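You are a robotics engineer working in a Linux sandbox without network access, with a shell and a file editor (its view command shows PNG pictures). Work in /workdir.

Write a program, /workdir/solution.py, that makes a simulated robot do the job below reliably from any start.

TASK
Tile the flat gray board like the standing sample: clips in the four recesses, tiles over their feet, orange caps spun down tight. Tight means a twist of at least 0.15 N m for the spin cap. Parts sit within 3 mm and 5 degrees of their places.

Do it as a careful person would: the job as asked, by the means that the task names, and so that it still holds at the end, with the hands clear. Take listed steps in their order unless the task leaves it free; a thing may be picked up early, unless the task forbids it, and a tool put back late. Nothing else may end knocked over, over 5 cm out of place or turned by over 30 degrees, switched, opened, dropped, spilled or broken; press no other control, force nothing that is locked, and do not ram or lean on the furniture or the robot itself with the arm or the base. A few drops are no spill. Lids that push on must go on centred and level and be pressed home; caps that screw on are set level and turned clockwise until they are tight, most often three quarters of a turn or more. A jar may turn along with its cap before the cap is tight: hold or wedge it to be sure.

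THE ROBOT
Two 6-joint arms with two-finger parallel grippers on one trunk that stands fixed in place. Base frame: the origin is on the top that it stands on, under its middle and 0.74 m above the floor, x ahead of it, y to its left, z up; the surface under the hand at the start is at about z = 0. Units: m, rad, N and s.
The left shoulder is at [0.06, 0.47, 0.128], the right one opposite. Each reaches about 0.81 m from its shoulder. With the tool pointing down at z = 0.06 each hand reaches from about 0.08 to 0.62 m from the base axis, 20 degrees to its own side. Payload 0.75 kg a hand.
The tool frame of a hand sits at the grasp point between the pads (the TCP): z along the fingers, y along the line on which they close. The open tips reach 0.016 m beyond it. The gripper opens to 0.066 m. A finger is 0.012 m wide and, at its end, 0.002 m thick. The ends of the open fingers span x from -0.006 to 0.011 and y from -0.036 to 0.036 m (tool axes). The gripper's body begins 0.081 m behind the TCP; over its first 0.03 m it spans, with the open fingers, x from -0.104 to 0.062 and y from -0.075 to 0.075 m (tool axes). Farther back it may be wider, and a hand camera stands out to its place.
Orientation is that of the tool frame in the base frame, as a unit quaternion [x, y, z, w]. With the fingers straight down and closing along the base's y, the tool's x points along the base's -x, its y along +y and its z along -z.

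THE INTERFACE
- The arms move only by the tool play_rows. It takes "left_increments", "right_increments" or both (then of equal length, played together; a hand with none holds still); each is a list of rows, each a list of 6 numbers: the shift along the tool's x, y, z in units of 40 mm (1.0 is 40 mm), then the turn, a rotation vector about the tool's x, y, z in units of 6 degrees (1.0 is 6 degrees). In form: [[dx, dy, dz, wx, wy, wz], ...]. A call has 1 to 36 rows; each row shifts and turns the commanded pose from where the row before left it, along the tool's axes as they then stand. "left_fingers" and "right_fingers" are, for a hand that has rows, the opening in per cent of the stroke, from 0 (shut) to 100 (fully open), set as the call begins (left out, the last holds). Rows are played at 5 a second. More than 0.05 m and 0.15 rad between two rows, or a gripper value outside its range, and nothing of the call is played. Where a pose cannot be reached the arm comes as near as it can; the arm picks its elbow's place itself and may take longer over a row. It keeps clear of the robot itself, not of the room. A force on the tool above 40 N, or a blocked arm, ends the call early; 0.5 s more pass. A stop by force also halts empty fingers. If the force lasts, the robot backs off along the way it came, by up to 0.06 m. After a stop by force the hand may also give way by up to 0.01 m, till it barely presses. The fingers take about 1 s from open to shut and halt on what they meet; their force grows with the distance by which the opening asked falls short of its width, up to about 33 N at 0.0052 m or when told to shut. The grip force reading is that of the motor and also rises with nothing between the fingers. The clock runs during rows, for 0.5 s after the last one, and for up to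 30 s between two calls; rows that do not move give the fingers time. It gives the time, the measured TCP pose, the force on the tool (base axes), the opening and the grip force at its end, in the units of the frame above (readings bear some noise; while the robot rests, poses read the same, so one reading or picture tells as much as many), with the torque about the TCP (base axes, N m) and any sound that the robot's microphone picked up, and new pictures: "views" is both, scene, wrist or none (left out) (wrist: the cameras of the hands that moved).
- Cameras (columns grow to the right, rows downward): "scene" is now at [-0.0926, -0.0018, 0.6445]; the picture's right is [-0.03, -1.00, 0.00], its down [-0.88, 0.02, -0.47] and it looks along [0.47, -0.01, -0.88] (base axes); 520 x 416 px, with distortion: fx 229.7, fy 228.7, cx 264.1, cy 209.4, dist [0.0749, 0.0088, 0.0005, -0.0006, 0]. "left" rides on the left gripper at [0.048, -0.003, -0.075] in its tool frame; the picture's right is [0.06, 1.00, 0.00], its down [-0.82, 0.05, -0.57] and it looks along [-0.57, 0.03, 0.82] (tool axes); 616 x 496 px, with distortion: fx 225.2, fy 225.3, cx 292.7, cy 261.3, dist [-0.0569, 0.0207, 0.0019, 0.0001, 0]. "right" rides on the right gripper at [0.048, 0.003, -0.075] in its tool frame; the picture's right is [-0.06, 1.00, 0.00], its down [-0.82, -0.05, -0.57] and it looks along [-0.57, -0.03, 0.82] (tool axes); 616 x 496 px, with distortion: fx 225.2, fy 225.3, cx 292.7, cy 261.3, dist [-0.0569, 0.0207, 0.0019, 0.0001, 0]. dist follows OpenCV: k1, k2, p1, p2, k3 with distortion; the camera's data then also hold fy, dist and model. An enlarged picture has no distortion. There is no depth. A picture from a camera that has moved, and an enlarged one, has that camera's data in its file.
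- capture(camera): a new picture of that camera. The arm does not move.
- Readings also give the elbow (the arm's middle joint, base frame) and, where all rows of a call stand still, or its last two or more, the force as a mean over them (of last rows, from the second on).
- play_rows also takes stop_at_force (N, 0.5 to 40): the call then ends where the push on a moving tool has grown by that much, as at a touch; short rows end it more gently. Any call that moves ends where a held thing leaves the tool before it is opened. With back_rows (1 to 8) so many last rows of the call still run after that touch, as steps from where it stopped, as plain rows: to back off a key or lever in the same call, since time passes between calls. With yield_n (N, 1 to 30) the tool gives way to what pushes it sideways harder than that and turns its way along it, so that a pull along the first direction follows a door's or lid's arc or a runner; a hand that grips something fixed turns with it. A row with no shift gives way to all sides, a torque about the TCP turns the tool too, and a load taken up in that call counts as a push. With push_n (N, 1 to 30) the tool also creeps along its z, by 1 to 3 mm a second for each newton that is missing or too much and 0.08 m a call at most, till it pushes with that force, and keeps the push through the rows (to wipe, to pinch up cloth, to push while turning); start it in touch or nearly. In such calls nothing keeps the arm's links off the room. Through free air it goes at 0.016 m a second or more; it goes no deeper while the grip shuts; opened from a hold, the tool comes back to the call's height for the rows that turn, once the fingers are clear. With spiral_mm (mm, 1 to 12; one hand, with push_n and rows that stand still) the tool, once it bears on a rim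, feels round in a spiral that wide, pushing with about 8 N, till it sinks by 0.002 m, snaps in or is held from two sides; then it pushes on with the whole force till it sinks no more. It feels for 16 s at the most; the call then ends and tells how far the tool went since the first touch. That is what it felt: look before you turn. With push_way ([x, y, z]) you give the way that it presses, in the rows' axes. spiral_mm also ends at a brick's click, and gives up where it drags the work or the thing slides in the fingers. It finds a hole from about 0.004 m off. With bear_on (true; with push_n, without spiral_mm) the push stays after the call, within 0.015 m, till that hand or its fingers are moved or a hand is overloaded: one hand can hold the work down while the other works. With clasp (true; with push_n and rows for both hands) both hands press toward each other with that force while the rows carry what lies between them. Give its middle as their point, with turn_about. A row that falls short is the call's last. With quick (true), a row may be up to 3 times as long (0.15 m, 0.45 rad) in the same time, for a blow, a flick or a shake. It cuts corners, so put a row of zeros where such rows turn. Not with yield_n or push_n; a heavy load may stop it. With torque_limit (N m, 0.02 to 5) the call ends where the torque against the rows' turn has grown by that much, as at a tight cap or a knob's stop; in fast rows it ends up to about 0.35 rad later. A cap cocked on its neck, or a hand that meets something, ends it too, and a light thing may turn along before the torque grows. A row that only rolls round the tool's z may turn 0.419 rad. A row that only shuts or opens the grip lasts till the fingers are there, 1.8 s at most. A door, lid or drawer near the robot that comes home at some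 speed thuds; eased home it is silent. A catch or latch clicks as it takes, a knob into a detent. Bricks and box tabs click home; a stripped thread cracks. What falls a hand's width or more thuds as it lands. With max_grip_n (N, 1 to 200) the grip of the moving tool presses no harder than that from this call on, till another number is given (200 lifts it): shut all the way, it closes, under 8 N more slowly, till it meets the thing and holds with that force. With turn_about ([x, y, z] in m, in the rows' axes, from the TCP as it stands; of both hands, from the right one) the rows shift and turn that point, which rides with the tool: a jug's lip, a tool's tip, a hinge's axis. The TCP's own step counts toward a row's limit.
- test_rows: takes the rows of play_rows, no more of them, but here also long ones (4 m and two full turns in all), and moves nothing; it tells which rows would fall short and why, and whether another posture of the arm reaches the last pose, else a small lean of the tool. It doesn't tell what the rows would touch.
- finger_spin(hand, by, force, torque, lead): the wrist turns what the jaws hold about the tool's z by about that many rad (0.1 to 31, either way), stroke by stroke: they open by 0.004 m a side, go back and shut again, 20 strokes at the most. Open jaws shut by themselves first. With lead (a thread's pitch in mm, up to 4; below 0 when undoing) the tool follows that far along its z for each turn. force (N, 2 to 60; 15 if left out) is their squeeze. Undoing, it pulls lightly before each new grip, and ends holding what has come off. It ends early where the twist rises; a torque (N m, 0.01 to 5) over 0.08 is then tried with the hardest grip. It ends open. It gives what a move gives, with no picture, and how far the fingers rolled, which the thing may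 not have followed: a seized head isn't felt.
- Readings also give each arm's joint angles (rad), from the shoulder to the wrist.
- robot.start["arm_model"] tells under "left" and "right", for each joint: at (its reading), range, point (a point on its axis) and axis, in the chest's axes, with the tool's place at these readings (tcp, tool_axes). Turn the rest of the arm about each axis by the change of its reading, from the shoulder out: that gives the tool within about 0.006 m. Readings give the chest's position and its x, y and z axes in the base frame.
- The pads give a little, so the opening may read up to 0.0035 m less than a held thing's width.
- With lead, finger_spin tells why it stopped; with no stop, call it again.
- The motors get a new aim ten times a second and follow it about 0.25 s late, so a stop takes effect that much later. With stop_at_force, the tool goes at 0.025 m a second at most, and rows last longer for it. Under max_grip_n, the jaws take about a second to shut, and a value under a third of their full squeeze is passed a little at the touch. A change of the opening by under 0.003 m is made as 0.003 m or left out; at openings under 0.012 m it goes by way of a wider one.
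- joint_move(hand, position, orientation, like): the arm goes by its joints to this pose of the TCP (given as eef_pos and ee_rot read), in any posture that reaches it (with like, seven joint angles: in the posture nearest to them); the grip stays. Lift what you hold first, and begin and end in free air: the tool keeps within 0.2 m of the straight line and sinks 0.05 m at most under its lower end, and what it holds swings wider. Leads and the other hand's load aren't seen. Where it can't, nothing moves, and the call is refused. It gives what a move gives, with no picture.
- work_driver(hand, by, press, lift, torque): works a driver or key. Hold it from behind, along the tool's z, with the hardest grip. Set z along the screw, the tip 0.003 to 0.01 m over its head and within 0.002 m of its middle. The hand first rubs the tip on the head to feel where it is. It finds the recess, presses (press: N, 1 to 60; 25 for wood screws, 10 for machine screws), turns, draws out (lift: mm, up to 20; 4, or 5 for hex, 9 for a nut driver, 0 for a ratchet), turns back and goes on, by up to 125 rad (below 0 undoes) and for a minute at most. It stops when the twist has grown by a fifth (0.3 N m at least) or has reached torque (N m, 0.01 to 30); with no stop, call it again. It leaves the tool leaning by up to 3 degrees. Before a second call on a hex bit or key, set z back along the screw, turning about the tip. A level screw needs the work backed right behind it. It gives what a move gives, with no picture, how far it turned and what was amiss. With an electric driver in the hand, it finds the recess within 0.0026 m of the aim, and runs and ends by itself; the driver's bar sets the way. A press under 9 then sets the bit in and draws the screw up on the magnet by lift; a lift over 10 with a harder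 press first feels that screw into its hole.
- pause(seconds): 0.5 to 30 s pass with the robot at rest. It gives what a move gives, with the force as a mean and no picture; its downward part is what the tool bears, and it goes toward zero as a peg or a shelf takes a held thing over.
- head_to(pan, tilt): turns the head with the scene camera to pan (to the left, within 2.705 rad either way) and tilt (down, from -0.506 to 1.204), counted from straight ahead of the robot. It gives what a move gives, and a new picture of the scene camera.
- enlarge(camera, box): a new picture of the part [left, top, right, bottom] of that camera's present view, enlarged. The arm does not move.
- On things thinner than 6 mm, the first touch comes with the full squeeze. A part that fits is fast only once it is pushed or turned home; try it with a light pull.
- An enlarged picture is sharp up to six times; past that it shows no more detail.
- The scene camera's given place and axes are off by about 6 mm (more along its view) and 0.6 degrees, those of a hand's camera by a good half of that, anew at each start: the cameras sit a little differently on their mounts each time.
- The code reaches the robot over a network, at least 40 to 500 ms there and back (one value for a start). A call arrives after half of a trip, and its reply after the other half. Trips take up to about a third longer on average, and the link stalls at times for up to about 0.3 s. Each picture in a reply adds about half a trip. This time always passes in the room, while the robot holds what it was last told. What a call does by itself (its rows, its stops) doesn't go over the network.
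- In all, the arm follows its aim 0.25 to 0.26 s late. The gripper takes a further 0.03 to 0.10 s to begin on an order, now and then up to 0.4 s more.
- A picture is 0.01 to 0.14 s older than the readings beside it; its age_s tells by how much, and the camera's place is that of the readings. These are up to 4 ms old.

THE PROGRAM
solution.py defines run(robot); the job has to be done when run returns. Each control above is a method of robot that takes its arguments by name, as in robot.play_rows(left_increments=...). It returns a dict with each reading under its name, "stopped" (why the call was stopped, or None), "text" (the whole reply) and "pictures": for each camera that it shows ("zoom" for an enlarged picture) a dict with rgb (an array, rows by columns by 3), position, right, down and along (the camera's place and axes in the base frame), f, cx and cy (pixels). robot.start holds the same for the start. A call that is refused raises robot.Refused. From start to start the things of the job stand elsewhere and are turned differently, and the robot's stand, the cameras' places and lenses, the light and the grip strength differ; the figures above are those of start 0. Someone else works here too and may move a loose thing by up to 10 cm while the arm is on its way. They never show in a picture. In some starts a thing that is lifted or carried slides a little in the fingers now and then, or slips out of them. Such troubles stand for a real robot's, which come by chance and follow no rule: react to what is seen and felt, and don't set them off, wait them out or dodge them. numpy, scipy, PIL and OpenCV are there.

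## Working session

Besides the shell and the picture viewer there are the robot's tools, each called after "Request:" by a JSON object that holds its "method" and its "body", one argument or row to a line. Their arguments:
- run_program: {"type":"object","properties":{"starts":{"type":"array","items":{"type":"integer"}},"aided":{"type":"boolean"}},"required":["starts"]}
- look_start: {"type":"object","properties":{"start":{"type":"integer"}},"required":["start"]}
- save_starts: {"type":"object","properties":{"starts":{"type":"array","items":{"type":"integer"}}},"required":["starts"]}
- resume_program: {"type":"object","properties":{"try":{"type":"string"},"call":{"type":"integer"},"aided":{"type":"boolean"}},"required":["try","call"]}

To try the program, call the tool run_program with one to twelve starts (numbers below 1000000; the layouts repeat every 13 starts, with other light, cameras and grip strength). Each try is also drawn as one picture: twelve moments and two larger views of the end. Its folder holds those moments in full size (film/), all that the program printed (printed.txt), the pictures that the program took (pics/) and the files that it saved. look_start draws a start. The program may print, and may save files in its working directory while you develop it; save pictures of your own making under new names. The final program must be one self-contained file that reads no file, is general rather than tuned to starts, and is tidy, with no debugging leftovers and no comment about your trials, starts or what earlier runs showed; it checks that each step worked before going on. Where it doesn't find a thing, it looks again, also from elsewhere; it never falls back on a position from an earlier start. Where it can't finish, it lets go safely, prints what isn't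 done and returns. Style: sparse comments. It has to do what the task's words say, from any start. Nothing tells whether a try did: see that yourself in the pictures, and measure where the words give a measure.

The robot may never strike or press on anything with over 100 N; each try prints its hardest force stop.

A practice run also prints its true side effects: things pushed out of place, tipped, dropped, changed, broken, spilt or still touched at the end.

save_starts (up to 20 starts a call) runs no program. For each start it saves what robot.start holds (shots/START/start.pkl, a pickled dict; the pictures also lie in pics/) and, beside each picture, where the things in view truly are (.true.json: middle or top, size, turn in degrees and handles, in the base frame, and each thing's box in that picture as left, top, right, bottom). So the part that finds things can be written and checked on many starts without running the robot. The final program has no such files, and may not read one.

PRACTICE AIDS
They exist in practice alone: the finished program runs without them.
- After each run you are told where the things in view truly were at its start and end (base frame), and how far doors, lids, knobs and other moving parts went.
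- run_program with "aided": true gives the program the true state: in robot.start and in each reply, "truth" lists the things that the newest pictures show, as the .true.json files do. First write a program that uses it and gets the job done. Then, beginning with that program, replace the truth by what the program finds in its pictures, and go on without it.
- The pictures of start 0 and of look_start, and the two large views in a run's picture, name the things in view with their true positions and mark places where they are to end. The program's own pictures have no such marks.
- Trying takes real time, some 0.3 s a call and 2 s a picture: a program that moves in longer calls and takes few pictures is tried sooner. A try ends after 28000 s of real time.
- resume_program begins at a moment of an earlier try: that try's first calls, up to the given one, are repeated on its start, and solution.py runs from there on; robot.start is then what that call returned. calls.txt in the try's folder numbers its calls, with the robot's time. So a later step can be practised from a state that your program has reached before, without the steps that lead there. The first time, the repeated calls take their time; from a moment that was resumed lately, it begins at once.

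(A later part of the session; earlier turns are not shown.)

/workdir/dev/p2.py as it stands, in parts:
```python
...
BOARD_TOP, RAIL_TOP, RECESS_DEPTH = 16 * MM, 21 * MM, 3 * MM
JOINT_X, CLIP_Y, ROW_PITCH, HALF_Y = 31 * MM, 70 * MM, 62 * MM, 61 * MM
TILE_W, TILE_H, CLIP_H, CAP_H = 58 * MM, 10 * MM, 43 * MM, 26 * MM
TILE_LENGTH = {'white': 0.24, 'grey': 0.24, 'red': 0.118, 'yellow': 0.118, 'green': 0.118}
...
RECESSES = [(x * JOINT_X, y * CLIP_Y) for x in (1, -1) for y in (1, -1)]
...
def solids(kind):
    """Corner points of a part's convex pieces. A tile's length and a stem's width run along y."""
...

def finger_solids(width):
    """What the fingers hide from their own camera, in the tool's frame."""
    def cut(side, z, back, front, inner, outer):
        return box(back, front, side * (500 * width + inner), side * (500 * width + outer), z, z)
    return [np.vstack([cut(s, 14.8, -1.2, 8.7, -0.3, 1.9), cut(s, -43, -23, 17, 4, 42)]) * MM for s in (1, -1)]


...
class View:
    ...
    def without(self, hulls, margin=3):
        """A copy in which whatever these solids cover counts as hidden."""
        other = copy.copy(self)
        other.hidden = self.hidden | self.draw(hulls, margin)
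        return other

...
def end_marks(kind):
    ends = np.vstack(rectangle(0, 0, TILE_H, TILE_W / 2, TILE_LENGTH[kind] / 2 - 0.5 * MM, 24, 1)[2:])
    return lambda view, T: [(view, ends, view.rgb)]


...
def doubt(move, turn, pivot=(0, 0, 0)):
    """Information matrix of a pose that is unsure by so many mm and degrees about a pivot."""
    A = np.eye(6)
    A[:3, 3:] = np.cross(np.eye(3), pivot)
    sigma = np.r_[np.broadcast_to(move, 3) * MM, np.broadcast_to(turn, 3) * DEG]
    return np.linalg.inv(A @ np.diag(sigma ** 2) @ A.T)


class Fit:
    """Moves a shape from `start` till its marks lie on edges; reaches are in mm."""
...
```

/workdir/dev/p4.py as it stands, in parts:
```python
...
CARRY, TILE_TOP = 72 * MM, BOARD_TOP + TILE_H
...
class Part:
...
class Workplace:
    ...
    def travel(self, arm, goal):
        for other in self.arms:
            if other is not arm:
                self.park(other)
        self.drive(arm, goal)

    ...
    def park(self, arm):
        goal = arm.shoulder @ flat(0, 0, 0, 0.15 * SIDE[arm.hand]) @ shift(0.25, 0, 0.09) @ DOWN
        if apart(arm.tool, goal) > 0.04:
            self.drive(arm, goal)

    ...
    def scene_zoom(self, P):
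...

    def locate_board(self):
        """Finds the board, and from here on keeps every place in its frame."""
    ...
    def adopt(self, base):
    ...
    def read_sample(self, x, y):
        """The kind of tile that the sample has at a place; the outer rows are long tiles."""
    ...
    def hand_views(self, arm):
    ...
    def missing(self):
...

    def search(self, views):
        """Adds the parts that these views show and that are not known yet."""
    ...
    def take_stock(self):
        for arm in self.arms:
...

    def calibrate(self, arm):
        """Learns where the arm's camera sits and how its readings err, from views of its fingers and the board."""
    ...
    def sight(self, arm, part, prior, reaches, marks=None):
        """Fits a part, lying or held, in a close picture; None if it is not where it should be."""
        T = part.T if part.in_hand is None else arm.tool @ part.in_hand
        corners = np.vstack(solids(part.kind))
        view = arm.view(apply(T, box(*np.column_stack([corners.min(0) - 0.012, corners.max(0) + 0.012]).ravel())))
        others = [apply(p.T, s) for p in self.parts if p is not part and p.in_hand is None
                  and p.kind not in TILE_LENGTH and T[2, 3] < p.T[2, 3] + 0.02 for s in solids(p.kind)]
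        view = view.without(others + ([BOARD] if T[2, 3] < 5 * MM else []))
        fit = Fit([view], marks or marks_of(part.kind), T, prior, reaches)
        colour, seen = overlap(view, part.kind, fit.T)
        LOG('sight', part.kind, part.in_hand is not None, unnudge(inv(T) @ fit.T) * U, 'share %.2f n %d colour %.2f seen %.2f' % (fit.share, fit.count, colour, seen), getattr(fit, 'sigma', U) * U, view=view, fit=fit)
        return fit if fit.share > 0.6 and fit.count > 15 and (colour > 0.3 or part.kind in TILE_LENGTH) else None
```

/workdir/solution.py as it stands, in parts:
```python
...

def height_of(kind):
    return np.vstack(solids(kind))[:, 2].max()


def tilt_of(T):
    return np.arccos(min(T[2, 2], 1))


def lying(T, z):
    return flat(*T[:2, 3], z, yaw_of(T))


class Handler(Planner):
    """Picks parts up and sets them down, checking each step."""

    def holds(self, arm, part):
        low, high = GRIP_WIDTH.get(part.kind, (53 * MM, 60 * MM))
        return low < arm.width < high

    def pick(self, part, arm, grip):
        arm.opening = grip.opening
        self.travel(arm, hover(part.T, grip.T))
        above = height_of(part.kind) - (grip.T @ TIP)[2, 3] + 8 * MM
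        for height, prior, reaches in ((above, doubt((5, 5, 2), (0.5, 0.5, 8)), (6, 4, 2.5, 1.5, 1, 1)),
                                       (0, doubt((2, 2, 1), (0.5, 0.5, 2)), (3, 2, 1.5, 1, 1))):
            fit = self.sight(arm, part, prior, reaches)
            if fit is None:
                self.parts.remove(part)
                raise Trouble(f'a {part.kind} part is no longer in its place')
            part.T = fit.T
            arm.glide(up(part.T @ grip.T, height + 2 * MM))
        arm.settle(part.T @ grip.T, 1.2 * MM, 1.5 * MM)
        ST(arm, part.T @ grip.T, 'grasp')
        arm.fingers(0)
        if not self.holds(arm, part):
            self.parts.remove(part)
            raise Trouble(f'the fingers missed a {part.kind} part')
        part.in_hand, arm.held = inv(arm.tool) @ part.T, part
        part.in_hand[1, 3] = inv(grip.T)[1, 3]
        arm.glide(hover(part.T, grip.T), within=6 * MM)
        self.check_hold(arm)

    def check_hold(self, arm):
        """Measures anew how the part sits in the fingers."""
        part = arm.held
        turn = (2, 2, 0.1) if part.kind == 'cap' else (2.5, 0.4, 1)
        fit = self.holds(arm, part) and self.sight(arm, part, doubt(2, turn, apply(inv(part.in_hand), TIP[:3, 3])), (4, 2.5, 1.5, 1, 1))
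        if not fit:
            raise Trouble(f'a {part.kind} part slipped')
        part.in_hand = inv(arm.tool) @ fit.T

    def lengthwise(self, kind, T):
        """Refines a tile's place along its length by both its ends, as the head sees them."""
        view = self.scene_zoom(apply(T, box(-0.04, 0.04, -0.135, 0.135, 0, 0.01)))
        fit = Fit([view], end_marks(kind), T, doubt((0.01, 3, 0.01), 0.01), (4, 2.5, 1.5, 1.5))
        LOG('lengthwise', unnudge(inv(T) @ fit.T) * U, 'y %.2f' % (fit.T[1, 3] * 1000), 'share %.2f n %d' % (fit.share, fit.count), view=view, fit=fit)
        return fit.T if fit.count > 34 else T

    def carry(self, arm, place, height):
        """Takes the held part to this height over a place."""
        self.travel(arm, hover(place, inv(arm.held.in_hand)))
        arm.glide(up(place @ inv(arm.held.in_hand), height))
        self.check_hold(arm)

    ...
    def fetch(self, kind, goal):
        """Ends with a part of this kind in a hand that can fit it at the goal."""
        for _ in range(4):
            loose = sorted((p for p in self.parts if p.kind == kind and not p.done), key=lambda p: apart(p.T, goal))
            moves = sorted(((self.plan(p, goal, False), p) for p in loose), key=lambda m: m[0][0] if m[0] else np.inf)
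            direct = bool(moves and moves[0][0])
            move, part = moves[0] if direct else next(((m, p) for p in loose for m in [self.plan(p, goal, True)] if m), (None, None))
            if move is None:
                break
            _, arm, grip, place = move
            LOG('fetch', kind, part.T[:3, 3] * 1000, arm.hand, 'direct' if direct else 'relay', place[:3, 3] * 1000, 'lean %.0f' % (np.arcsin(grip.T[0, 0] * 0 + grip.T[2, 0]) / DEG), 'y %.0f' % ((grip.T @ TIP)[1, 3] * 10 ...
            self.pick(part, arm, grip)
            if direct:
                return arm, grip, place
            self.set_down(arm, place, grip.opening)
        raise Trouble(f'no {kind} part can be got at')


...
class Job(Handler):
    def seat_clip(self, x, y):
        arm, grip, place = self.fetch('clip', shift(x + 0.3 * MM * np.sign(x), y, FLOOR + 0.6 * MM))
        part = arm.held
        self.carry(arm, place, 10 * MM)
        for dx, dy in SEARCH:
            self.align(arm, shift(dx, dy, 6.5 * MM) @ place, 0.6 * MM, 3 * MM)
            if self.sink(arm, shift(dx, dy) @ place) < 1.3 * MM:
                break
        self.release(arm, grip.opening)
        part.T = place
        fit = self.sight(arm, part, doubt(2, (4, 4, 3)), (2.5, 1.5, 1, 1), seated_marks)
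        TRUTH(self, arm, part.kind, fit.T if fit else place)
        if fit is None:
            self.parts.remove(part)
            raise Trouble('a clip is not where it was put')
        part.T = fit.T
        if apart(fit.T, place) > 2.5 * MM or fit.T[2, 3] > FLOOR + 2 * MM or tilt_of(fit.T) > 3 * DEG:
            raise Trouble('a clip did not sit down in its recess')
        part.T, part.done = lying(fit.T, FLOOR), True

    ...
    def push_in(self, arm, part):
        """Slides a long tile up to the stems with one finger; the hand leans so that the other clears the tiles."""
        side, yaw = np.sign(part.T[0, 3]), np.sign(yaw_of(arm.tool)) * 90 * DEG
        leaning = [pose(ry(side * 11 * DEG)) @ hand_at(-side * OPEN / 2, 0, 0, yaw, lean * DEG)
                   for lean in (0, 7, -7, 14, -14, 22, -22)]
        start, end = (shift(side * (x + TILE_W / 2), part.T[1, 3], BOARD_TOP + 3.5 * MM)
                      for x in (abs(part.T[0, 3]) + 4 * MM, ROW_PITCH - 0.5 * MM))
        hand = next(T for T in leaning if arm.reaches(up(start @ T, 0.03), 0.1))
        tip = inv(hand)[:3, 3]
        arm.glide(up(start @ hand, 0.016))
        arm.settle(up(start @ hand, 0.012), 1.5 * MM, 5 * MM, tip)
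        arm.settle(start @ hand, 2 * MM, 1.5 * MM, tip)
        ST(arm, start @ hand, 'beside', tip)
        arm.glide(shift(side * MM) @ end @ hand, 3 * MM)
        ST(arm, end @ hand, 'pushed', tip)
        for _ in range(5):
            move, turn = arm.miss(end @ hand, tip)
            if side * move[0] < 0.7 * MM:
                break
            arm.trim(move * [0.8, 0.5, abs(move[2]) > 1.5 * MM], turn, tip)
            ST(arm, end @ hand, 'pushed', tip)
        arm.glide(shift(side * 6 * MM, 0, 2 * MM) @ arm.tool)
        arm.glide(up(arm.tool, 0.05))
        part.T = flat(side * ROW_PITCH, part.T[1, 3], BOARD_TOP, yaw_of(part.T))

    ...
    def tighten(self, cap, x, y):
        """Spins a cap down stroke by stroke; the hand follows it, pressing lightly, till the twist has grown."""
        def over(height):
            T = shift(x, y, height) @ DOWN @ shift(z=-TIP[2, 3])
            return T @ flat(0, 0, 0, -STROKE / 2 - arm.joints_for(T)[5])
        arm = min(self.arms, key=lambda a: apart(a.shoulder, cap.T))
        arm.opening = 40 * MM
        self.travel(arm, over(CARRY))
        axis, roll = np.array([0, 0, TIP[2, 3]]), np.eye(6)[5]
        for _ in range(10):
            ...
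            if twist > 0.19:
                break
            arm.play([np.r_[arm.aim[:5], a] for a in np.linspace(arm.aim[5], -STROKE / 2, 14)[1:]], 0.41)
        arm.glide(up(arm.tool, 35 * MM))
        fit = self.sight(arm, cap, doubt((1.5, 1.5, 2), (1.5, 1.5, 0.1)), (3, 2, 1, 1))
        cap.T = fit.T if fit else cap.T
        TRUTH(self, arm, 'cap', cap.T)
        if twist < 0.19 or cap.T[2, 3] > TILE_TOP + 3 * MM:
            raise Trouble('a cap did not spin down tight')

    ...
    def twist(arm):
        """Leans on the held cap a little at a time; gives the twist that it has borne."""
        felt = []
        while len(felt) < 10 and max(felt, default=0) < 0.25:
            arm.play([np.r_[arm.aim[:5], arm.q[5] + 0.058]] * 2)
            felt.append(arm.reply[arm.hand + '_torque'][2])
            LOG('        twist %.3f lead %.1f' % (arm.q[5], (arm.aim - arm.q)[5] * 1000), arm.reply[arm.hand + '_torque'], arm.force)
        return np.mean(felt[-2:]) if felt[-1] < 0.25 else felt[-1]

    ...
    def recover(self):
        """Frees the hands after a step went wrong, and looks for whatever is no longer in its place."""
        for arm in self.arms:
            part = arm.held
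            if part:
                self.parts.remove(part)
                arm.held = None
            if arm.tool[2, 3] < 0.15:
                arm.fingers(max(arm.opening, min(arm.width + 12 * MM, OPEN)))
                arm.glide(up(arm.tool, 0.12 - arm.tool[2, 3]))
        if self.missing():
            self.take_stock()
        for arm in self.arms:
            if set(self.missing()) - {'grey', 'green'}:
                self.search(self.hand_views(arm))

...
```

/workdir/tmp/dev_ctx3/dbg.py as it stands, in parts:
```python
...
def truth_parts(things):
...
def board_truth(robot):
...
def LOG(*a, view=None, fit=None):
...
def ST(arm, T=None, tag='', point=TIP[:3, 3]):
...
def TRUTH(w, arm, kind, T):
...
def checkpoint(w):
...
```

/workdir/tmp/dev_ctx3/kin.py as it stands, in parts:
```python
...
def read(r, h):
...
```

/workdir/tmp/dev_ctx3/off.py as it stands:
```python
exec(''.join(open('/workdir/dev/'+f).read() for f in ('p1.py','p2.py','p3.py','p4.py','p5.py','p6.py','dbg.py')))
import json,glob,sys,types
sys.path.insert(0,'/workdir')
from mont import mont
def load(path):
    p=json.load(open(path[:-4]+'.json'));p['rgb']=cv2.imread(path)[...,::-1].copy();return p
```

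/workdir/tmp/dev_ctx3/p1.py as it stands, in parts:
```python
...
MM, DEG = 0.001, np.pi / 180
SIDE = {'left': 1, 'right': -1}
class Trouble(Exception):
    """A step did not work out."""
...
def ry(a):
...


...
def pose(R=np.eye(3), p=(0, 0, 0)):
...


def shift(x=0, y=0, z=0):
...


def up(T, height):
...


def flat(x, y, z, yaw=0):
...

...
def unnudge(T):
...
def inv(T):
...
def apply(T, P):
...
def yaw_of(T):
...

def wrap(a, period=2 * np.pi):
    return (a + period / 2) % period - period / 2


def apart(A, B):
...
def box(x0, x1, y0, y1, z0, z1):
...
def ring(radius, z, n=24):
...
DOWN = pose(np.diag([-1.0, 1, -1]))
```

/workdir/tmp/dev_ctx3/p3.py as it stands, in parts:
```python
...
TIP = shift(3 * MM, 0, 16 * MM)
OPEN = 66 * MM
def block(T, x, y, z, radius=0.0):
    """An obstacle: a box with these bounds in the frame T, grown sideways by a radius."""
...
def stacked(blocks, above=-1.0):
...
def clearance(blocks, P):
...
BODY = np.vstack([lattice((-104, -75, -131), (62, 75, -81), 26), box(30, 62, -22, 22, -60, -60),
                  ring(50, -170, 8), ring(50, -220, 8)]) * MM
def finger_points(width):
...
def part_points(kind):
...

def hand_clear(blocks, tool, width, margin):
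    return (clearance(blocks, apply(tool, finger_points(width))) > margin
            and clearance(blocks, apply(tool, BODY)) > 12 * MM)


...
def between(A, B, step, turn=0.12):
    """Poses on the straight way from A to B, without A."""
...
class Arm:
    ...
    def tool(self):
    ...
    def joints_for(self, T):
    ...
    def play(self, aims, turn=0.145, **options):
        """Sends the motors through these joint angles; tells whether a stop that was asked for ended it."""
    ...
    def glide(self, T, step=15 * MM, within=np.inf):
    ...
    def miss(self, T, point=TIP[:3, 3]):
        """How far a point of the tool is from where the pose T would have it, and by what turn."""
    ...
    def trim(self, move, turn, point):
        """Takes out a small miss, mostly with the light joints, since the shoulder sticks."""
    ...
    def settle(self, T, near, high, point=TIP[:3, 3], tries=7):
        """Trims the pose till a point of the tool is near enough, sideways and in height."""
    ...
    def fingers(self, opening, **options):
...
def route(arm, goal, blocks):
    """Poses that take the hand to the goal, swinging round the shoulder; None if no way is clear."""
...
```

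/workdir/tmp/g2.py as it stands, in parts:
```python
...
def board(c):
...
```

```bash
cd /workdir && cat > dev/p5.py <<'E'


# ---------------------------------------------------------------- taking hold

PEEK = 32 * MM
LEANS = (0, 7, -7, 14, -14, 22, -22, 32, -32)
Grip = collections.namedtuple('Grip', 'T opening cost final')


def hover(place, hand):
    return up(place @ hand, CARRY - place[2, 3])


def hand_at(x, y, z, yaw, lean=0.0):
    """The tool's pose with its fingertips at a point, leaning about the line on which they close."""
    return flat(x, y, z + 6 * MM * abs(np.sin(lean)), yaw) @ DOWN @ pose(ry(lean)) @ inv(TIP)


def grips_of(kind):
    """Ways to hold a part, in its frame; `final` ones can also fit it to the board."""
    if kind == 'clip':
        holds = [(0, 22, yaw, gap, (yaw % 180 == 0) * 3 + (gap < 30), yaw % 180 != 0)
                 for yaw in (90, -90, 0, 180) for gap in (40, 22)]
    elif kind == 'cap':
        holds = [(0, 10, yaw, gap, gap < 45, True) for yaw in range(0, 360, 30) for gap in (50, 38)]
    else:
        offsets = (0, 18, -18, 34, -34) + ((55, -55) if TILE_LENGTH[kind] > 0.2 else ())
        holds = [(y, 2.5, yaw, 66, abs(y) / 10, abs(y) < 40) for yaw in (90, -90) for y in offsets]
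    centred = shift(TIP[0, 3] * (kind == 'cap'))
    return [Grip(hand_at(0, y * MM, z * MM, yaw * DEG, lean * DEG) @ centred, gap * MM, cost + abs(lean) / 6,
                 final and abs(lean) < 30) for y, z, yaw, gap, cost, final in holds for lean in LEANS]


def turns(kind, T, step=180):
    return [T @ flat(0, 0, 0, a * DEG) for a in range(0, 360, 30 if kind == 'cap' else step)]


def effort(arm, place, grip, blocks, peek=0.0):
    """How awkward it is to hold a part at a place by this grip; None where it cannot be done."""
    low, high = place @ grip.T, hover(place, grip.T)
    if not (arm.reaches(high) and arm.reaches(low) and (not peek or arm.reaches(drawn_back(high, peek)))):
        return None
    room = min(clearance(blocks, apply(T, finger_points(grip.opening))) for T in (low, up(low, 0.02)))
    if room < 2.5 * MM or not all(body_clear(blocks, T) for T in (low, high)):
        return None
    q = arm.joints_for(high)
    return grip.cost / 2 + 0.1 * q[5] ** 2 + 5 * max(0.75 - q[2], 0) + max(7 - room / MM, 0) / 2


def drawn_back(tool, distance):
    """The tool's pose moved level, away from its camera's side."""
    return shift(*-distance * tool[:2, 0] / np.linalg.norm(tool[:2, 0])) @ tool


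class Planner(Workplace):
    """Chooses hands and grips, and spots where a part can change hands."""

    def holds_on(self, part):
        return [(arm, grip) for arm in self.arms for grip in grips_of(part.kind)]

    def options(self, part, places, among, peek=0.0):
        """The ways to hold a part at any of these places, easiest first: (cost, arm, grip, place)."""
        blocks = self.blocks(part, places[0][2, 3] + 4 * MM)
        near = [arm for arm in self.arms if apart(arm.shoulder, places[0]) < 0.75]
        found = [(effort(arm, T, grip, blocks, peek), arm, grip, T) for arm, grip in among if arm in near for T in places]
        return sorted((f for f in found if f[0] is not None), key=lambda f: f[0])

    def spots(self, part):
        """Places where a part can be set down, on the bench or on what is built so far, and the room round them."""
        tiled = sum(p.done for p in self.parts if p.kind in TILE_LENGTH) == 4
        z, half_x = (TILE_TOP, 0.085) if tiled else (BOARD_TOP, 0.112)
        holes = [] if part.kind in TILE_LENGTH else [block(shift(x, y), (-0.019, 0.019), (-0.013, 0.013), (0, 0.017))
                                                      for x, y in RECESSES]
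        levels = {h: [np.concatenate(c) for c in zip(self.blocks(part, h + MM), *([stacked(holes)] if holes else []))]
                  for h in (0.0, z)}
        points = part_points(part.kind)
        for x, y in itertools.product(np.arange(-0.26, 0.1, 0.02), np.arange(-0.3, 0.31, 0.02)):
            height = z if abs(x) < 0.115 and abs(y) < 0.14 else 0.0
            for T in turns(part.kind, shift(x, y, height), 30)[:1 if part.kind == 'cap' else 6]:
                P = apply(T, points)
                if not height or (abs(P[:, 0]).max() < half_x and abs(P[:, 1]).max() < 0.118):
                    room = clearance(levels[height], P)
                    if room > 10 * MM:
                        yield T, room

    def direct(self, part, goal):
        """The easiest way to take a part to the goal in one grip: (cost, arm, grip, place), or None."""
        takes = self.options(part, [part.T], [h for h in self.holds_on(part) if h[1].final])
        taking = {id(grip): cost for cost, _, grip, _ in takes}
        puts = self.options(part, turns(part.kind, goal), [t[1:3] for t in takes], PEEK * (part.kind == 'cap'))
        return min(((cost + taking[id(grip)], arm, grip, T) for cost, arm, grip, T in puts), key=lambda p: p[0], default=None)

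    def relay(self, part, goal):
        """The same for a move to a spot from which another grip leads to the goal."""
        holds = self.holds_on(part)
        takes = self.options(part, [part.T], holds)
        puts = self.options(part, turns(part.kind, goal), [h for h in holds if h[1].final], PEEK * (part.kind == 'cap'))
        taking, putting = ({id(grip): cost for cost, _, grip, _ in ways[::-1]} for ways in (takes, puts))
        first, second = (list({id(way[2]): way[1:3] for way in ways}.values())[:8] for ways in (takes, puts))
        if not first or not second:
            return None
        spots = [(5 * (apart(T, part.T) + apart(T, goal)) + max(30 - room / MM, 0) / 15, T) for T, room in self.spots(part)
                 if all(min(apart(arm.shoulder, T) for arm, _ in hands) < 0.6 for hands in (first, second))]
        ways = []
        for detour, T in sorted(spots, key=lambda s: s[0]):
            laid = self.options(part, turns(part.kind, T), first)
            again = laid and self.options(part, turns(part.kind, T), second)
            if again:
                onward = detour + min(cost + putting[id(grip)] for cost, _, grip, _ in again)
                ways.append(min(((c + taking[id(g)] + onward, a, g, P) for c, a, g, P in laid), key=lambda w: w[0]))
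                if len(ways) == 15:
                    break
        return min(ways, key=lambda w: w[0], default=None)

    def way_out(self, part):
        """For a part that the fingers cannot get round: (cost, arm, fingertips on its top, a place with more room)."""
        top, points = height_of(part.kind), part_points(part.kind)
        blocks = self.blocks(part, part.T[2, 3] + 2 * MM)
        presses = [(arm, Grip(hand_at(0, 0, top, yaw * DEG, lean * DEG), 0, abs(lean) / 6, False))
                   for arm in self.arms for yaw in range(0, 360, 45) for lean in LEANS]
        presses = [way[1:3] for way in self.options(part, [part.T], presses)[:6]]
        holds, tight = self.holds_on(part), min(clearance(blocks, apply(part.T, points)), 3 * MM)
        for distance in (0.025, 0.05, 0.08):
            ways = []
            for x, y, _ in ring(distance, 0, 12):
                path = between(part.T, shift(x, y) @ part.T, 8 * MM)
                if all(clearance(blocks, apply(T, points)) >= tight for T in path):
                    pressed, takes = (self.options(part, path[-1:], among) for among in (presses, holds))
                    if pressed and takes:
                        ways.append((pressed[0][0] + takes[0][0], *pressed[0][1:]))
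            if ways:
                return min(ways, key=lambda w: w[0])
        return None
E
python3 - <<'E'
p=open('/workdir/dev/p3.py').read()
p=p.replace('''def hand_clear(blocks, tool, width, margin):
    return (clearance(blocks, apply(tool, finger_points(width))) > margin
            and clearance(blocks, apply(tool, BODY)) > 12 * MM)
''','''def body_clear(blocks, tool):
    P = apply(tool, BODY)
    return min(clearance(blocks, P), P[:, 2].min()) > 12 * MM


def hand_clear(blocks, tool, width, margin):
    return clearance(blocks, apply(tool, finger_points(width))) > margin and body_clear(blocks, tool)
''')
open('/workdir/dev/p3.py','w').write(p)
p=open('/workdir/dev/p2.py').read()
p=p.replace('''def finger_solids(width):''','''def height_of(kind):
    return np.vstack(solids(kind))[:, 2].max()


def finger_solids(width):''')
open('/workdir/dev/p2.py','w').write(p)
p=open('/workdir/dev/p1.py').read()
p=p.replace('''def wrap(a,''','''def tilt_of(T):
    return np.arccos(min(T[2, 2], 1))


def lying(T, z):
    return flat(*T[:2, 3], z, yaw_of(T))


def wrap(a,''')
open('/workdir/dev/p1.py','w').write(p)
E
cat > dev/p6.py <<'E'


# ---------------------------------------------------------------- moving parts

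GRIP_WIDTH = {'clip': (0.4 * MM, 13 * MM), 'cap': (20 * MM, 31 * MM)}


class Handler(Planner):
    """Picks parts up and sets them down, checking each step."""

    def lose(self, part, how):
        self.parts.remove(part)
        raise Trouble(f'a {part.kind} part {how}')

    def holds(self, arm, part):
        low, high = GRIP_WIDTH.get(part.kind, (53 * MM, 60 * MM))
        return low < arm.width < high

    def approach(self, arm, part, grip):
        """Brings the fingers to just above a part, looking where it is on the way down."""
        arm.opening = grip.opening
        self.travel(arm, hover(part.T, grip.T))
        above = max(height_of(part.kind) - (grip.T @ TIP)[2, 3], 0) + 10 * MM
        for prior, reaches in ((doubt((5, 5, 2), (0.5, 0.5, 8)), (6, 4, 2.5, 1.5, 1, 1)),
                               (doubt((2, 2, 1), (0.5, 0.5, 2)), (3, 2, 1.5, 1, 1))):
            arm.glide(up(part.T @ grip.T, above)) if reaches[0] == 3 else None
            part.T = (self.sight(arm, part, prior, reaches) or self.lose(part, 'is no longer in its place')).T

    def grasp(self, arm, part, grip):
        arm.glide(up(part.T @ grip.T, 2 * MM))
        arm.settle(part.T @ grip.T, 1.2 * MM, 1.5 * MM)
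        ST(arm, part.T @ grip.T, 'grasp')
        arm.fingers(0)
        if not self.holds(arm, part):
            self.lose(part, 'got away from the fingers')
        part.in_hand, arm.held = inv(arm.tool) @ part.T, part
        part.in_hand[1, 3] = inv(grip.T)[1, 3]

    def pick(self, arm, part, grip):
        self.approach(arm, part, grip)
        self.grasp(arm, part, grip)
        arm.glide(hover(part.T, grip.T), within=6 * MM)
        self.check_hold(arm)

    def check_hold(self, arm):
        """Measures anew how the part sits in the fingers."""
        part = arm.held
        turn = (2, 2, 0.1) if part.kind == 'cap' else (2.5, 0.4, 1)
        prior = doubt(2, turn, apply(inv(part.in_hand), TIP[:3, 3]))
        fit = self.holds(arm, part) and self.sight(arm, part, prior, (4, 2.5, 1.5, 1, 1))
        if not fit:
            raise Trouble(f'a {part.kind} part slipped')
        part.in_hand = inv(arm.tool) @ fit.T

    def lengthwise(self, kind, T):
        """Refines a tile's place along its length by both its ends, as the head sees them."""
        view = self.scene_zoom(apply(T, box(-0.04, 0.04, -0.135, 0.135, 0, 0.01)))
        fit = Fit([view], end_marks(kind), T, doubt((0.01, 3, 0.01), 0.01), (4, 2.5, 1.5, 1.5))
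        LOG('lengthwise', unnudge(inv(T) @ fit.T) * U, 'y %.2f' % (fit.T[1, 3] * 1000), 'share %.2f n %d' % (fit.share, fit.count), view=view, fit=fit)
        return fit.T if fit.count > 34 else T

    def carry(self, arm, place, height):
        """Takes the held part to this height over a place."""
        self.travel(arm, hover(place, inv(arm.held.in_hand)))
        arm.glide(up(place @ inv(arm.held.in_hand), height))
        self.check_hold(arm)

    def align(self, arm, place, near, high=3 * MM):
        in_hand = arm.held.in_hand
        arm.settle(place @ inv(in_hand), near, high, in_hand[:3, 3])
        ST(arm, place @ inv(in_hand), 'aligned', in_hand[:3, 3])

    def sink(self, arm, place):
        in_hand = arm.held.in_hand
        gap = arm.sink(place @ inv(in_hand), in_hand[:3, 3])
        ST(arm, place @ inv(in_hand), 'sunk', in_hand[:3, 3])
        return gap

    def release(self, arm, opening):
        part = arm.held
        part.T = arm.tool @ part.in_hand
        arm.fingers(opening)
        part.in_hand = arm.held = None
        arm.glide(up(arm.tool, CARRY - part.T[2, 3]), within=8 * MM)

    def set_down(self, arm, place, opening):
        part = arm.held
        self.carry(arm, place, 10 * MM)
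        self.sink(arm, place)
        self.release(arm, opening)
        part.T = lying(part.T, place[2, 3])

    def drag(self, arm, part, press, place):
        """Draws a part along by pressing the shut fingers on its top."""
        self.approach(arm, part, press)
        start = part.T @ press.T
        arm.sink(up(start, -MM), TIP[:3, 3])
        ST(arm, start, 'on top')
        goal = shift(*(place - part.T)[:2, 3]) @ start
        lead = arm.aim - arm.joints_for(arm.tool)
        arm.play([lead + arm.joints_for(up(T, -7 * MM)) for T in [start] + between(start, goal, 4 * MM)])
        ST(arm, goal, 'dragged')
        arm.glide(up(arm.tool, CARRY), within=8 * MM)
        self.parts.remove(part)
        self.take_stock()

    def fetch(self, kind, goal):
        """Ends with a part of this kind in a hand that can fit it at the goal."""
        for _ in range(6):
            loose = sorted((p for p in self.parts if p.kind == kind and not p.done), key=lambda p: apart(p.T, goal))
            direct = sorted(((way, p) for p in loose for way in [self.direct(p, goal)] if way), key=lambda m: m[0][0])
            relays = ((way, p) for p in loose for way in [self.relay(p, goal)] if way)
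            drags = ((way, p) for p in loose for way in [self.way_out(p)] if way)
            way, part = next(itertools.chain(direct, relays, drags), (None, None))
            if way is None:
                break
            _, arm, grip, place = way
            LOG('fetch', kind, part.T[:3, 3] * 1000, arm.hand, 'direct' if direct else 'relay' if grip.opening else 'drag', place[:3, 3] * 1000, 'lean %.0f' % (np.arcsin(grip.T[0, 0] * 0 + grip.T[2, 0]) / DEG), 'y %.0f' % ((grip.T @ TIP)[1, 3] * 1000), 'cost %.1f' % way[0])
            if not grip.opening:
                self.drag(arm, part, grip, place)
                continue
            self.pick(arm, part, grip)
            if direct:
                return arm, part, grip, place
            self.set_down(arm, place, grip.opening)
        raise Trouble(f'no {kind} part can be got at')


# ---------------------------------------------------------------- the job

FLOOR = BOARD_TOP - RECESS_DEPTH
STEM_TOP, THREAD_START, PITCH, STROKE = FLOOR + CLIP_H, 38 * MM, 3 * MM, 5.0
SEARCH = np.array([(0, 0), (0, 0), (1, 0), (-1, 0), (0, 1), (0, -1), (0, 0)]) * 0.9 * MM


class Job(Handler):

    def seat_clip(self, x, y):
        arm, part, grip, place = self.fetch('clip', shift(x + 0.3 * MM * np.sign(x), y, FLOOR + 0.6 * MM))
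        self.carry(arm, place, 10 * MM)
        for dx, dy in SEARCH:
            self.align(arm, shift(dx, dy, 6.5 * MM) @ place, 0.6 * MM)
            if self.sink(arm, shift(dx, dy) @ place) < 1.3 * MM:
                break
        self.release(arm, grip.opening)
        part.T = place
        fit = self.sight(arm, part, doubt(2, (4, 4, 3)), (2.5, 1.5, 1, 1), seated_marks)
        TRUTH(self, arm, part.kind, fit.T if fit else place)
        part.T = (fit or self.lose(part, 'is not where it was put')).T
        if apart(part.T, place) > 2.5 * MM or part.T[2, 3] > FLOOR + 2 * MM or tilt_of(part.T) > 3 * DEG:
            raise Trouble('a clip did not sit down in its recess')
        part.T, part.done = lying(part.T, FLOOR), True

    def lower_tile(self, arm, grip, place, middle):
        """Lays the held tile at a place, then slides it along its length till its middle is at y = middle."""
        part = arm.held
        self.align(arm, up(place, 10 * MM), 1.0 * MM)
        self.check_hold(arm)
        part.in_hand = inv(arm.tool) @ self.lengthwise(part.kind, arm.tool @ part.in_hand)
        TRUTH(self, arm, part.kind, arm.tool @ part.in_hand)
        self.align(arm, up(place, 9 * MM), 0.7 * MM)
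        self.sink(arm, place)
        place = shift(y=middle - place[1, 3]) @ place
        for left in range(4, -1, -1):
            self.release(arm, OPEN)
            self.measure_tile(arm, part)
            if abs(part.T[1, 3] - middle) < (0.8 if left > 2 else 1.3) * MM and abs(wrap(yaw_of(part.T), np.pi)) < 2 * DEG:
                return
            if left:
                arm.glide(up(part.T @ grip.T, 18 * MM))
                self.grasp(arm, part, grip)
                self.align(arm, place, (0.8 * MM, 0.35 * MM), 2 * MM)
        raise Trouble(f'a {part.kind} tile does not lie true')

    def measure_tile(self, arm, part):
        part.T = lying(part.T, BOARD_TOP)
        fit = self.sight(arm, part, doubt((2, 2, 0.3), (0.3, 0.3, 2)), (2.5, 1.5, 1, 1))
        part.T = self.lengthwise(part.kind, lying((fit or self.lose(part, 'is not where it was put')).T, BOARD_TOP))
        TRUTH(self, arm, part.kind, part.T)

    def lay_half(self, kind, y):
        stems = [p.T[0, 3] for p in self.parts if p.kind == 'clip' and p.T[1, 3] * y > 0]
        arm, part, grip, place = self.fetch(kind, shift(np.mean(stems), y - 0.5 * MM * np.sign(y), BOARD_TOP))
        entry = STEM_TOP - BOARD_TOP
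        self.carry(arm, place, entry + 8 * MM)
        for dx, _ in SEARCH[:4]:
            self.align(arm, shift(dx, 0, entry + 4.5 * MM) @ place, (0.6 * MM, 1.5 * MM))
            if self.sink(arm, shift(dx, 0, entry - 6 * MM) @ place) < 3 * MM:
                break
        else:
            raise Trouble(f'the {kind} tile does not go between the stems')
        self.lower_tile(arm, grip, place, y)
        part.done = True

    def lay_long(self, kind, x):
        side = np.sign(x)
        edge = max(side * p.T[0, 3] for p in self.parts if p.done and p.kind in TILE_LENGTH and abs(p.T[0, 3]) < 0.03)
        arm, part, grip, place = self.fetch(kind, shift(x + side * (edge + 11 * MM), 0, BOARD_TOP))
        self.carry(arm, place, 14 * MM)
        self.lower_tile(arm, grip, place, 0)
        for _ in range(4):
            self.measure_tile(self.push_in(part), part)
            if abs(part.T[0, 3]) < ROW_PITCH + 1.2 * MM:
                part.done = True
                return
        raise Trouble(f'a {kind} tile does not go up to the stems')

    def push_in(self, part):
        """Slides a long tile up to the stems with one finger; the hand leans so that the other clears the tiles."""
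        side = np.sign(part.T[0, 3])
        start, end = (shift(side * (x + TILE_W / 2), part.T[1, 3], BOARD_TOP + 3.5 * MM)
                      for x in (abs(part.T[0, 3]) + 4 * MM, ROW_PITCH - 0.3 * MM))
        hands = [(arm, Grip(pose(ry(side * 11 * DEG)) @ hand_at(-side * OPEN / 2, y, 0, yaw * DEG, lean * DEG), OPEN,
                            abs(lean) / 6 + abs(y) / 0.01 + apart(arm.tool, part.T) / 0.1, False))
                 for arm in self.arms for yaw in (90, -90) for lean in LEANS for y in (0, 0.02, -0.02)]
        ways = self.options(part, [start], hands)
        if not ways:
            raise Trouble('no hand can push a long tile into place')
        _, arm, grip, _ = ways[0]
        hand, arm.opening = grip.T, OPEN
        tip = apply(inv(hand), (0, (hand @ TIP)[1, 3], 0))
        self.travel(arm, hover(start, hand))
        arm.glide(up(start @ hand, 0.016))
        arm.settle(up(start @ hand, 0.012), 1.5 * MM, 5 * MM, tip)
        arm.settle(start @ hand, 2 * MM, 1.5 * MM, tip)
        ST(arm, start @ hand, 'beside', tip)
        arm.glide(shift(side * MM) @ end @ hand, 3 * MM)
        ST(arm, end @ hand, 'pushed', tip)
        for _ in range(5):
            move, turn = arm.miss(end @ hand, tip)
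            if side * move[0] < 0.7 * MM:
                break
            arm.trim(move * [0.8, 0.5, abs(move[2]) > 1.5 * MM], turn, tip)
            ST(arm, end @ hand, 'pushed', tip)
        arm.glide(shift(side * 6 * MM, 0, 2 * MM) @ arm.tool)
        arm.glide(up(arm.tool, 0.05))
        part.T = flat(side * ROW_PITCH, part.T[1, 3], BOARD_TOP, yaw_of(part.T))
        return arm

    def mount_cap(self, clip):
        arm, part, grip, place = self.fetch('cap', shift(*clip.T[:2, 3], THREAD_START))
        entry = STEM_TOP - THREAD_START
        self.carry(arm, drawn_back(place @ grip.T, PEEK) @ inv(grip.T), entry + 12 * MM)
        view = arm.view(apply(clip.T, box(-0.015, 0.015, -0.015, 0.015, CLIP_H, CLIP_H)))
        view = view.without([apply(arm.tool @ part.in_hand, s) for s in solids('cap')], 6)
        fit = Fit([view], stem_marks, clip.T, doubt((2, 2, 0.1), (0.05, 0.05, 2)), (2.5, 1.5, 1, 0.6, 0.6))
        LOG('stem', unnudge(inv(clip.T) @ fit.T) * U, fit.share, fit.count, view=view, fit=fit)
        TRUTH(self, arm, 'clip', fit.T)
        if fit.count > 22:
            clip.T = lying(fit.T, FLOOR)
        place = shift(*(clip.T - place)[:2, 3]) @ place
        arm.glide(up(place @ inv(part.in_hand), entry + 9 * MM), 8 * MM)
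        for dy, dx in SEARCH:
            self.align(arm, shift(dx, dy, entry + 5 * MM) @ place, (1.0 * MM, 0.5 * MM), 3.5 * MM)
            if self.sink(arm, shift(dx, dy, entry - 7 * MM) @ place) < 3 * MM:
                break
        else:
            raise Trouble('a cap does not go over its stem')
        self.align(arm, up(place, 7 * MM), 1.0 * MM, 5 * MM)
        self.sink(arm, up(place, MM))
        self.release(arm, grip.opening)
        part.done = True
        return part

    def tighten(self, cap, x, y):
        """Spins a cap down stroke by stroke; the hand follows it, pressing lightly, till the twist has grown."""
        def over(height):
            T = shift(x, y, height) @ DOWN @ shift(z=-TIP[2, 3])
            return T @ flat(0, 0, 0, -STROKE / 2 - arm.joints_for(T)[5])
        arm = min(self.arms, key=lambda a: apart(a.shoulder, cap.T))
        arm.opening = 40 * MM
        self.travel(arm, over(CARRY))
        axis, roll = np.array([0, 0, TIP[2, 3]]), np.eye(6)[5]
        for _ in range(10):
            fit = self.sight(arm, cap, doubt((1.5, 1.5, 2), (1.5, 1.5, 0.1)), (3, 2, 1, 1))
            cap.T = fit.T if fit else cap.T
            TRUTH(self, arm, 'cap', cap.T)
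            arm.settle(over(cap.T[2, 3] + 14 * MM), 0.7 * MM, 3 * MM, axis)
            ST(arm, over(cap.T[2, 3] + 14 * MM), 'ready', axis)
            arm.fingers(0)
            down = (arm.joints_for(up(arm.tool, -MM)) - arm.q) / MM
            turned = np.linspace(0, STROKE, 36)[1:]
            stopped = arm.play([arm.aim + roll * a + down * (min(a * 5, 2) * MM + a / (2 * np.pi) * PITCH) for a in turned],
                               torque_limit=0.15)
            ST(arm, None, 'turned', axis); LOG('        ', arm.q[5], arm.reply[arm.hand + '_torque'])
            twist = self.twist(arm) if stopped else 0
            arm.opening = 40 * MM
            arm.play([arm.aim - down * 2 * MM * (not stopped)] * 2)
            if twist > 0.19:
                break
            arm.play([np.r_[arm.aim[:5], a] for a in np.linspace(arm.aim[5], -STROKE / 2, 14)[1:]], 0.41)
        arm.glide(up(arm.tool, 35 * MM))
        fit = self.sight(arm, cap, doubt((1.5, 1.5, 2), (1.5, 1.5, 0.1)), (3, 2, 1, 1))
        cap.T = fit.T if fit else cap.T
        TRUTH(self, arm, 'cap', cap.T); ALL(self, arm)
        if twist < 0.19 or cap.T[2, 3] > TILE_TOP + 3 * MM:
            raise Trouble('a cap did not spin down tight')

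    @staticmethod
    def twist(arm):
        """Leans on the held cap a little at a time; gives the twist that it has borne."""
        felt = []
        while len(felt) < 10 and max(felt, default=0) < 0.25:
            arm.play([np.r_[arm.aim[:5], arm.q[5] + 0.055]] * 2)
            felt.append(arm.reply[arm.hand + '_torque'][2])
            LOG('        twist %.3f lead %.1f' % (arm.q[5], (arm.aim - arm.q)[5] * 1000), arm.reply[arm.hand + '_torque'], arm.force)
        return np.mean(felt[-2:]) if felt[-1] < 0.25 else felt[-1]

    def cap_clip(self, x, y):
        clip = min((p for p in self.parts if p.kind == 'clip'), key=lambda p: apart(p.T, shift(x, y)))
        mounted = [p for p in self.parts if p.kind == 'cap' and p.done and apart(p.T, clip.T) < 0.01]
        self.tighten(mounted[0] if mounted else self.mount_cap(clip), *clip.T[:2, 3])

    def put_aside(self, arm):
        part = arm.held
        arm.glide(up(arm.tool, CARRY - (arm.tool @ part.in_hand)[2, 3]), within=8 * MM)
        grip = Grip(inv(part.in_hand), min(arm.width + 14 * MM, OPEN), 0, False)
        for T, _ in sorted(self.spots(part), key=lambda s: apart(s[0], arm.tool) - min(s[1], 0.03)):
            for _, _, _, place in self.options(part, turns(part.kind, T), [(arm, grip)]):
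                return self.set_down(arm, place, grip.opening)

    def recover(self):
        """Frees the hands after a step went wrong, and looks for whatever is no longer in its place."""
        for arm in self.arms:
            if arm.held and self.holds(arm, arm.held):
                try:
                    self.put_aside(arm)
                except Trouble:
                    pass
            if arm.held:
                self.parts.remove(arm.held)
                arm.held = None
            if arm.tool[2, 3] < 0.15:
                arm.fingers(max(arm.opening, min(arm.width + 12 * MM, OPEN)))
                arm.glide(up(arm.tool, 0.12 - arm.tool[2, 3]))
        if self.missing():
            self.take_stock()
        for arm in self.arms:
            if set(self.missing()) - {'grey', 'green'}:
                self.search(self.hand_views(arm))

    def prepare(self):
        self.locate_board()
        steps = [(self.seat_clip, *r) for r in sorted(RECESSES, key=lambda r: -r[1])]
        steps += [(self.lay_half, self.read_sample(0, y), y) for y in (HALF_Y, -HALF_Y)]
        steps += [(self.lay_long, self.read_sample(x, 0), x) for x in (ROW_PITCH, -ROW_PITCH)]
        steps += [(self.cap_clip, *r) for r in sorted(RECESSES, key=lambda r: -r[0] * r[1])]
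        self.steps = [(s[0].__name__, *s[1:]) for s in steps]
        self.take_stock()
        for arm in self.arms:
            self.calibrate(arm)

    def work(self):
        failures = 0
        while self.steps and failures < 4:
            checkpoint(self)
            name, *args = self.steps[0]
            LOG('STEP', name, args)
            try:
                getattr(self, name)(*args)
                self.steps.pop(0)
                failures = 0
            except Trouble as trouble:
                LOG('TROUBLE', trouble); print('c%d' % self.robot.calls, name, trouble)
                checkpoint(self)
                failures += 1
                self.recover()
        for arm in self.arms:
            self.park(arm)
E
cat >> dev/dbg.py <<'E'
def ALL(w, arm):
    if not w.robot.last_truth: return
    r = w.robot.capture(camera='scene')
    out = []
    for k, c, y, t in truth_parts(r['truth']):
        c = (c - w.robot.B) * 1000
        if abs(c[0]) < 100 and abs(c[1]) < 100 and k != 'cap': out.append('%s(%d,%d)%d' % (k[0], round(c[0]), round(c[1]), round(wrap(y, np.pi) / DEG)))
    LOG('    ALL', *out)
E
cat > tmp/t10.py <<'E'
exec(open('/workdir/dev/off.py').read())
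def world(s,cls=Planner):
    d=pickle.load(open(f'/workdir/shots/{s}/start.pkl','rb'));d['truth']=json.load(open(f'/workdir/shots/{s}/pics/000_scene.true.json'))['things']
    r=types.SimpleNamespace(start=d);B=board_truth(r);w=cls(r);w.adopt(shift(*-B))
    w.parts=[Part(k,flat(*(c-B)[:2],0,yaw)) for k,c,yaw,t in truth_parts(d['truth'])]
    for a in w.arms:
        a.q=a.joints_for(a.shoulder@flat(0,0,0,.15*SIDE[a.hand])@shift(.25,0,.09)@DOWN)
    return w,B
def desc(p):
    c,a,g,T=p;return '%s c%.1f y%.0f ln%.0f'%(a.hand[0],c,(g.T@TIP)[1,3]*1000,np.degrees(np.arccos(-g.T[2,2])))
def simulate(w,B,verbose=True):
    t0=time.time();bad=[];hops=0
    steps=[('clip',flat(x,y,.013)) for x,y in sorted(RECESSES,key=lambda r:-r[1])]+[('red',flat(0,.061,.016)),('yellow',flat(0,-.061,.016)),('white',flat(.074,0,.016)),('white',flat(-.074,0,.016))]+[('cap',flat(x,y,.038)) for x,y in sorted(RECESSES,key=lambda r:-r[0]*r[1])]
    for kind,goal in steps:
        out=''
        for hop in range(5):
            loose = sorted((p for p in w.parts if p.kind == kind and not p.done), key=lambda p: apart(p.T, goal))
            direct = sorted(((way, p) for p in loose for way in [w.direct(p, goal)] if way), key=lambda m: m[0][0])
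            relays = ((way, p) for p in loose for way in [w.relay(p, goal)] if way)
            drags = ((way, p) for p in loose for way in [w.way_out(p)] if way)
            plan, p = next(itertools.chain(direct, relays, drags), (None, None))
            if not plan:
                out+=' NONE';bad.append((kind,[((q.T[:2,3]+B[:2])*1000).round() for q in loose]))
                if loose: loose[0].T=goal;loose[0].done=True
                break
            c,arm,g,T=plan;ok='' if g.opening else ' DRAG'
            arm.opening=g.opening
            for k,place in enumerate((p.T,T)):
                H=hover(place,g.T)
                if k and direct and kind=='cap': H=drawn_back(H,PEEK)
                r=route(arm,H,w.blocks());arm.q=arm.joints_for(H)
                if r is None: ok+=' NOROUTE';bad.append((kind,'route',k))
                if not g.opening: break
                p.in_hand=inv(g.T);arm.held=p;arm.opening=0.058 if kind in TILE_LENGTH else 0.01
            p.in_hand=arm.held=None
            out+=' (%d,%d) %s%s ->'%(*(p.T[:2,3]+B[:2])*1000,desc(plan),ok);p.T=T;hops+=1
            if direct:
                p.done=True
                if kind=='cap': p.T=up(T,-.012)
                if kind=='white': p.T=shift(-.012*np.sign(T[0,3]))@T
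                break
        if verbose and (hop or 'NO' in out): print('  ',kind,out)
    print('   hops',hops,bad,'%.0fs'%(time.time()-t0),flush=True)
if __name__=='__main__':
  for s in map(int,sys.argv[1:]):
    w,B=world(s);print('layout',s,B,len(w.parts));simulate(w,B)
E
./build.sh dev/dbg.py dev/x7.py && (cd tmp && (python3 t10.py 0 2 4 5 8 1 > a.txt 2>&1 & python3 t10.py 11 3 10 6 7 9 12 > b.txt 2>&1; wait; cat a.txt b.txt))
```

```text
layout 0 [0.32 0.1  0.  ] 14
   clip  (479,-42) l c6.7 y0 ln32 -> (379,100) l c0.1 y0 ln0 ->
   clip  (416,-99) r c3.1 y0 ln0 -> (139,80) l c0.0 y0 ln0 ->
   cap  (493,-143) r c3.0 y0 ln0 -> (139,80) l c0.0 y-0 ln0 ->
   hops 15 [] 16s
layout 2 [0.32 0.1  0.  ] 14
   cap  (593,-132) r c7.6 y-2 ln22 -> (259,80) l c0.0 y3 ln0 ->
   hops 13 [] 10s
layout 4 [0.32 0.1  0.  ] 14
   clip  (370,-67) r c2.7 y0 ln0 -> (239,60) l c0.1 y0 ln0 ->
   cap  (568,-176) r c4.6 y-3 ln7 -> (259,80) l c0.0 y3 ln0 ->
   hops 14 [] 13s
layout 5 [ 0.27 -0.05  0.  ] 14
   hops 12 [] 10s
layout 8 [0.32 0.1  0.  ] 14
   clip  (496,-207) r c3.9 y0 ln0 -> (159,40) l c0.2 y0 ln0 ->
   clip  (376,-269) r c3.2 y0 ln0 -> (159,20) l c0.2 y0 ln0 ->
   cap  (528,-111) r c5.5 y-3 ln7 -> (139,40) l c0.0 y3 ln0 ->
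   hops 15 [] 12s
layout 1 [0.32 0.   0.  ] 14
   clip  (463,-83) r c5.9 y0 ln0 -> (359,0) r c0.5 y0 ln0 ->
   hops 13 [] 9s
layout 11 [ 0.32 -0.1   0.  ] 14
   yellow  (326,-278) r c0.0 y0 ln0 DRAG -> (338,-299) r c1.9 y18 ln0 ->
   hops 13 [] 10s
layout 3 [ 0.32 -0.1   0.  ] 14
   hops 12 [] 6s
layout 10 [ 0.32 -0.1   0.  ] 14
   hops 12 [] 9s
layout 6 [0.32 0.   0.  ] 14
   hops 12 [] 5s
layout 7 [0.32 0.   0.  ] 14
   hops 12 [] 5s
layout 9 [0.32 0.   0.  ] 14
   hops 12 [] 10s
layout 12 [0.32 0.   0.  ] 14
   hops 12 [] 7s
```

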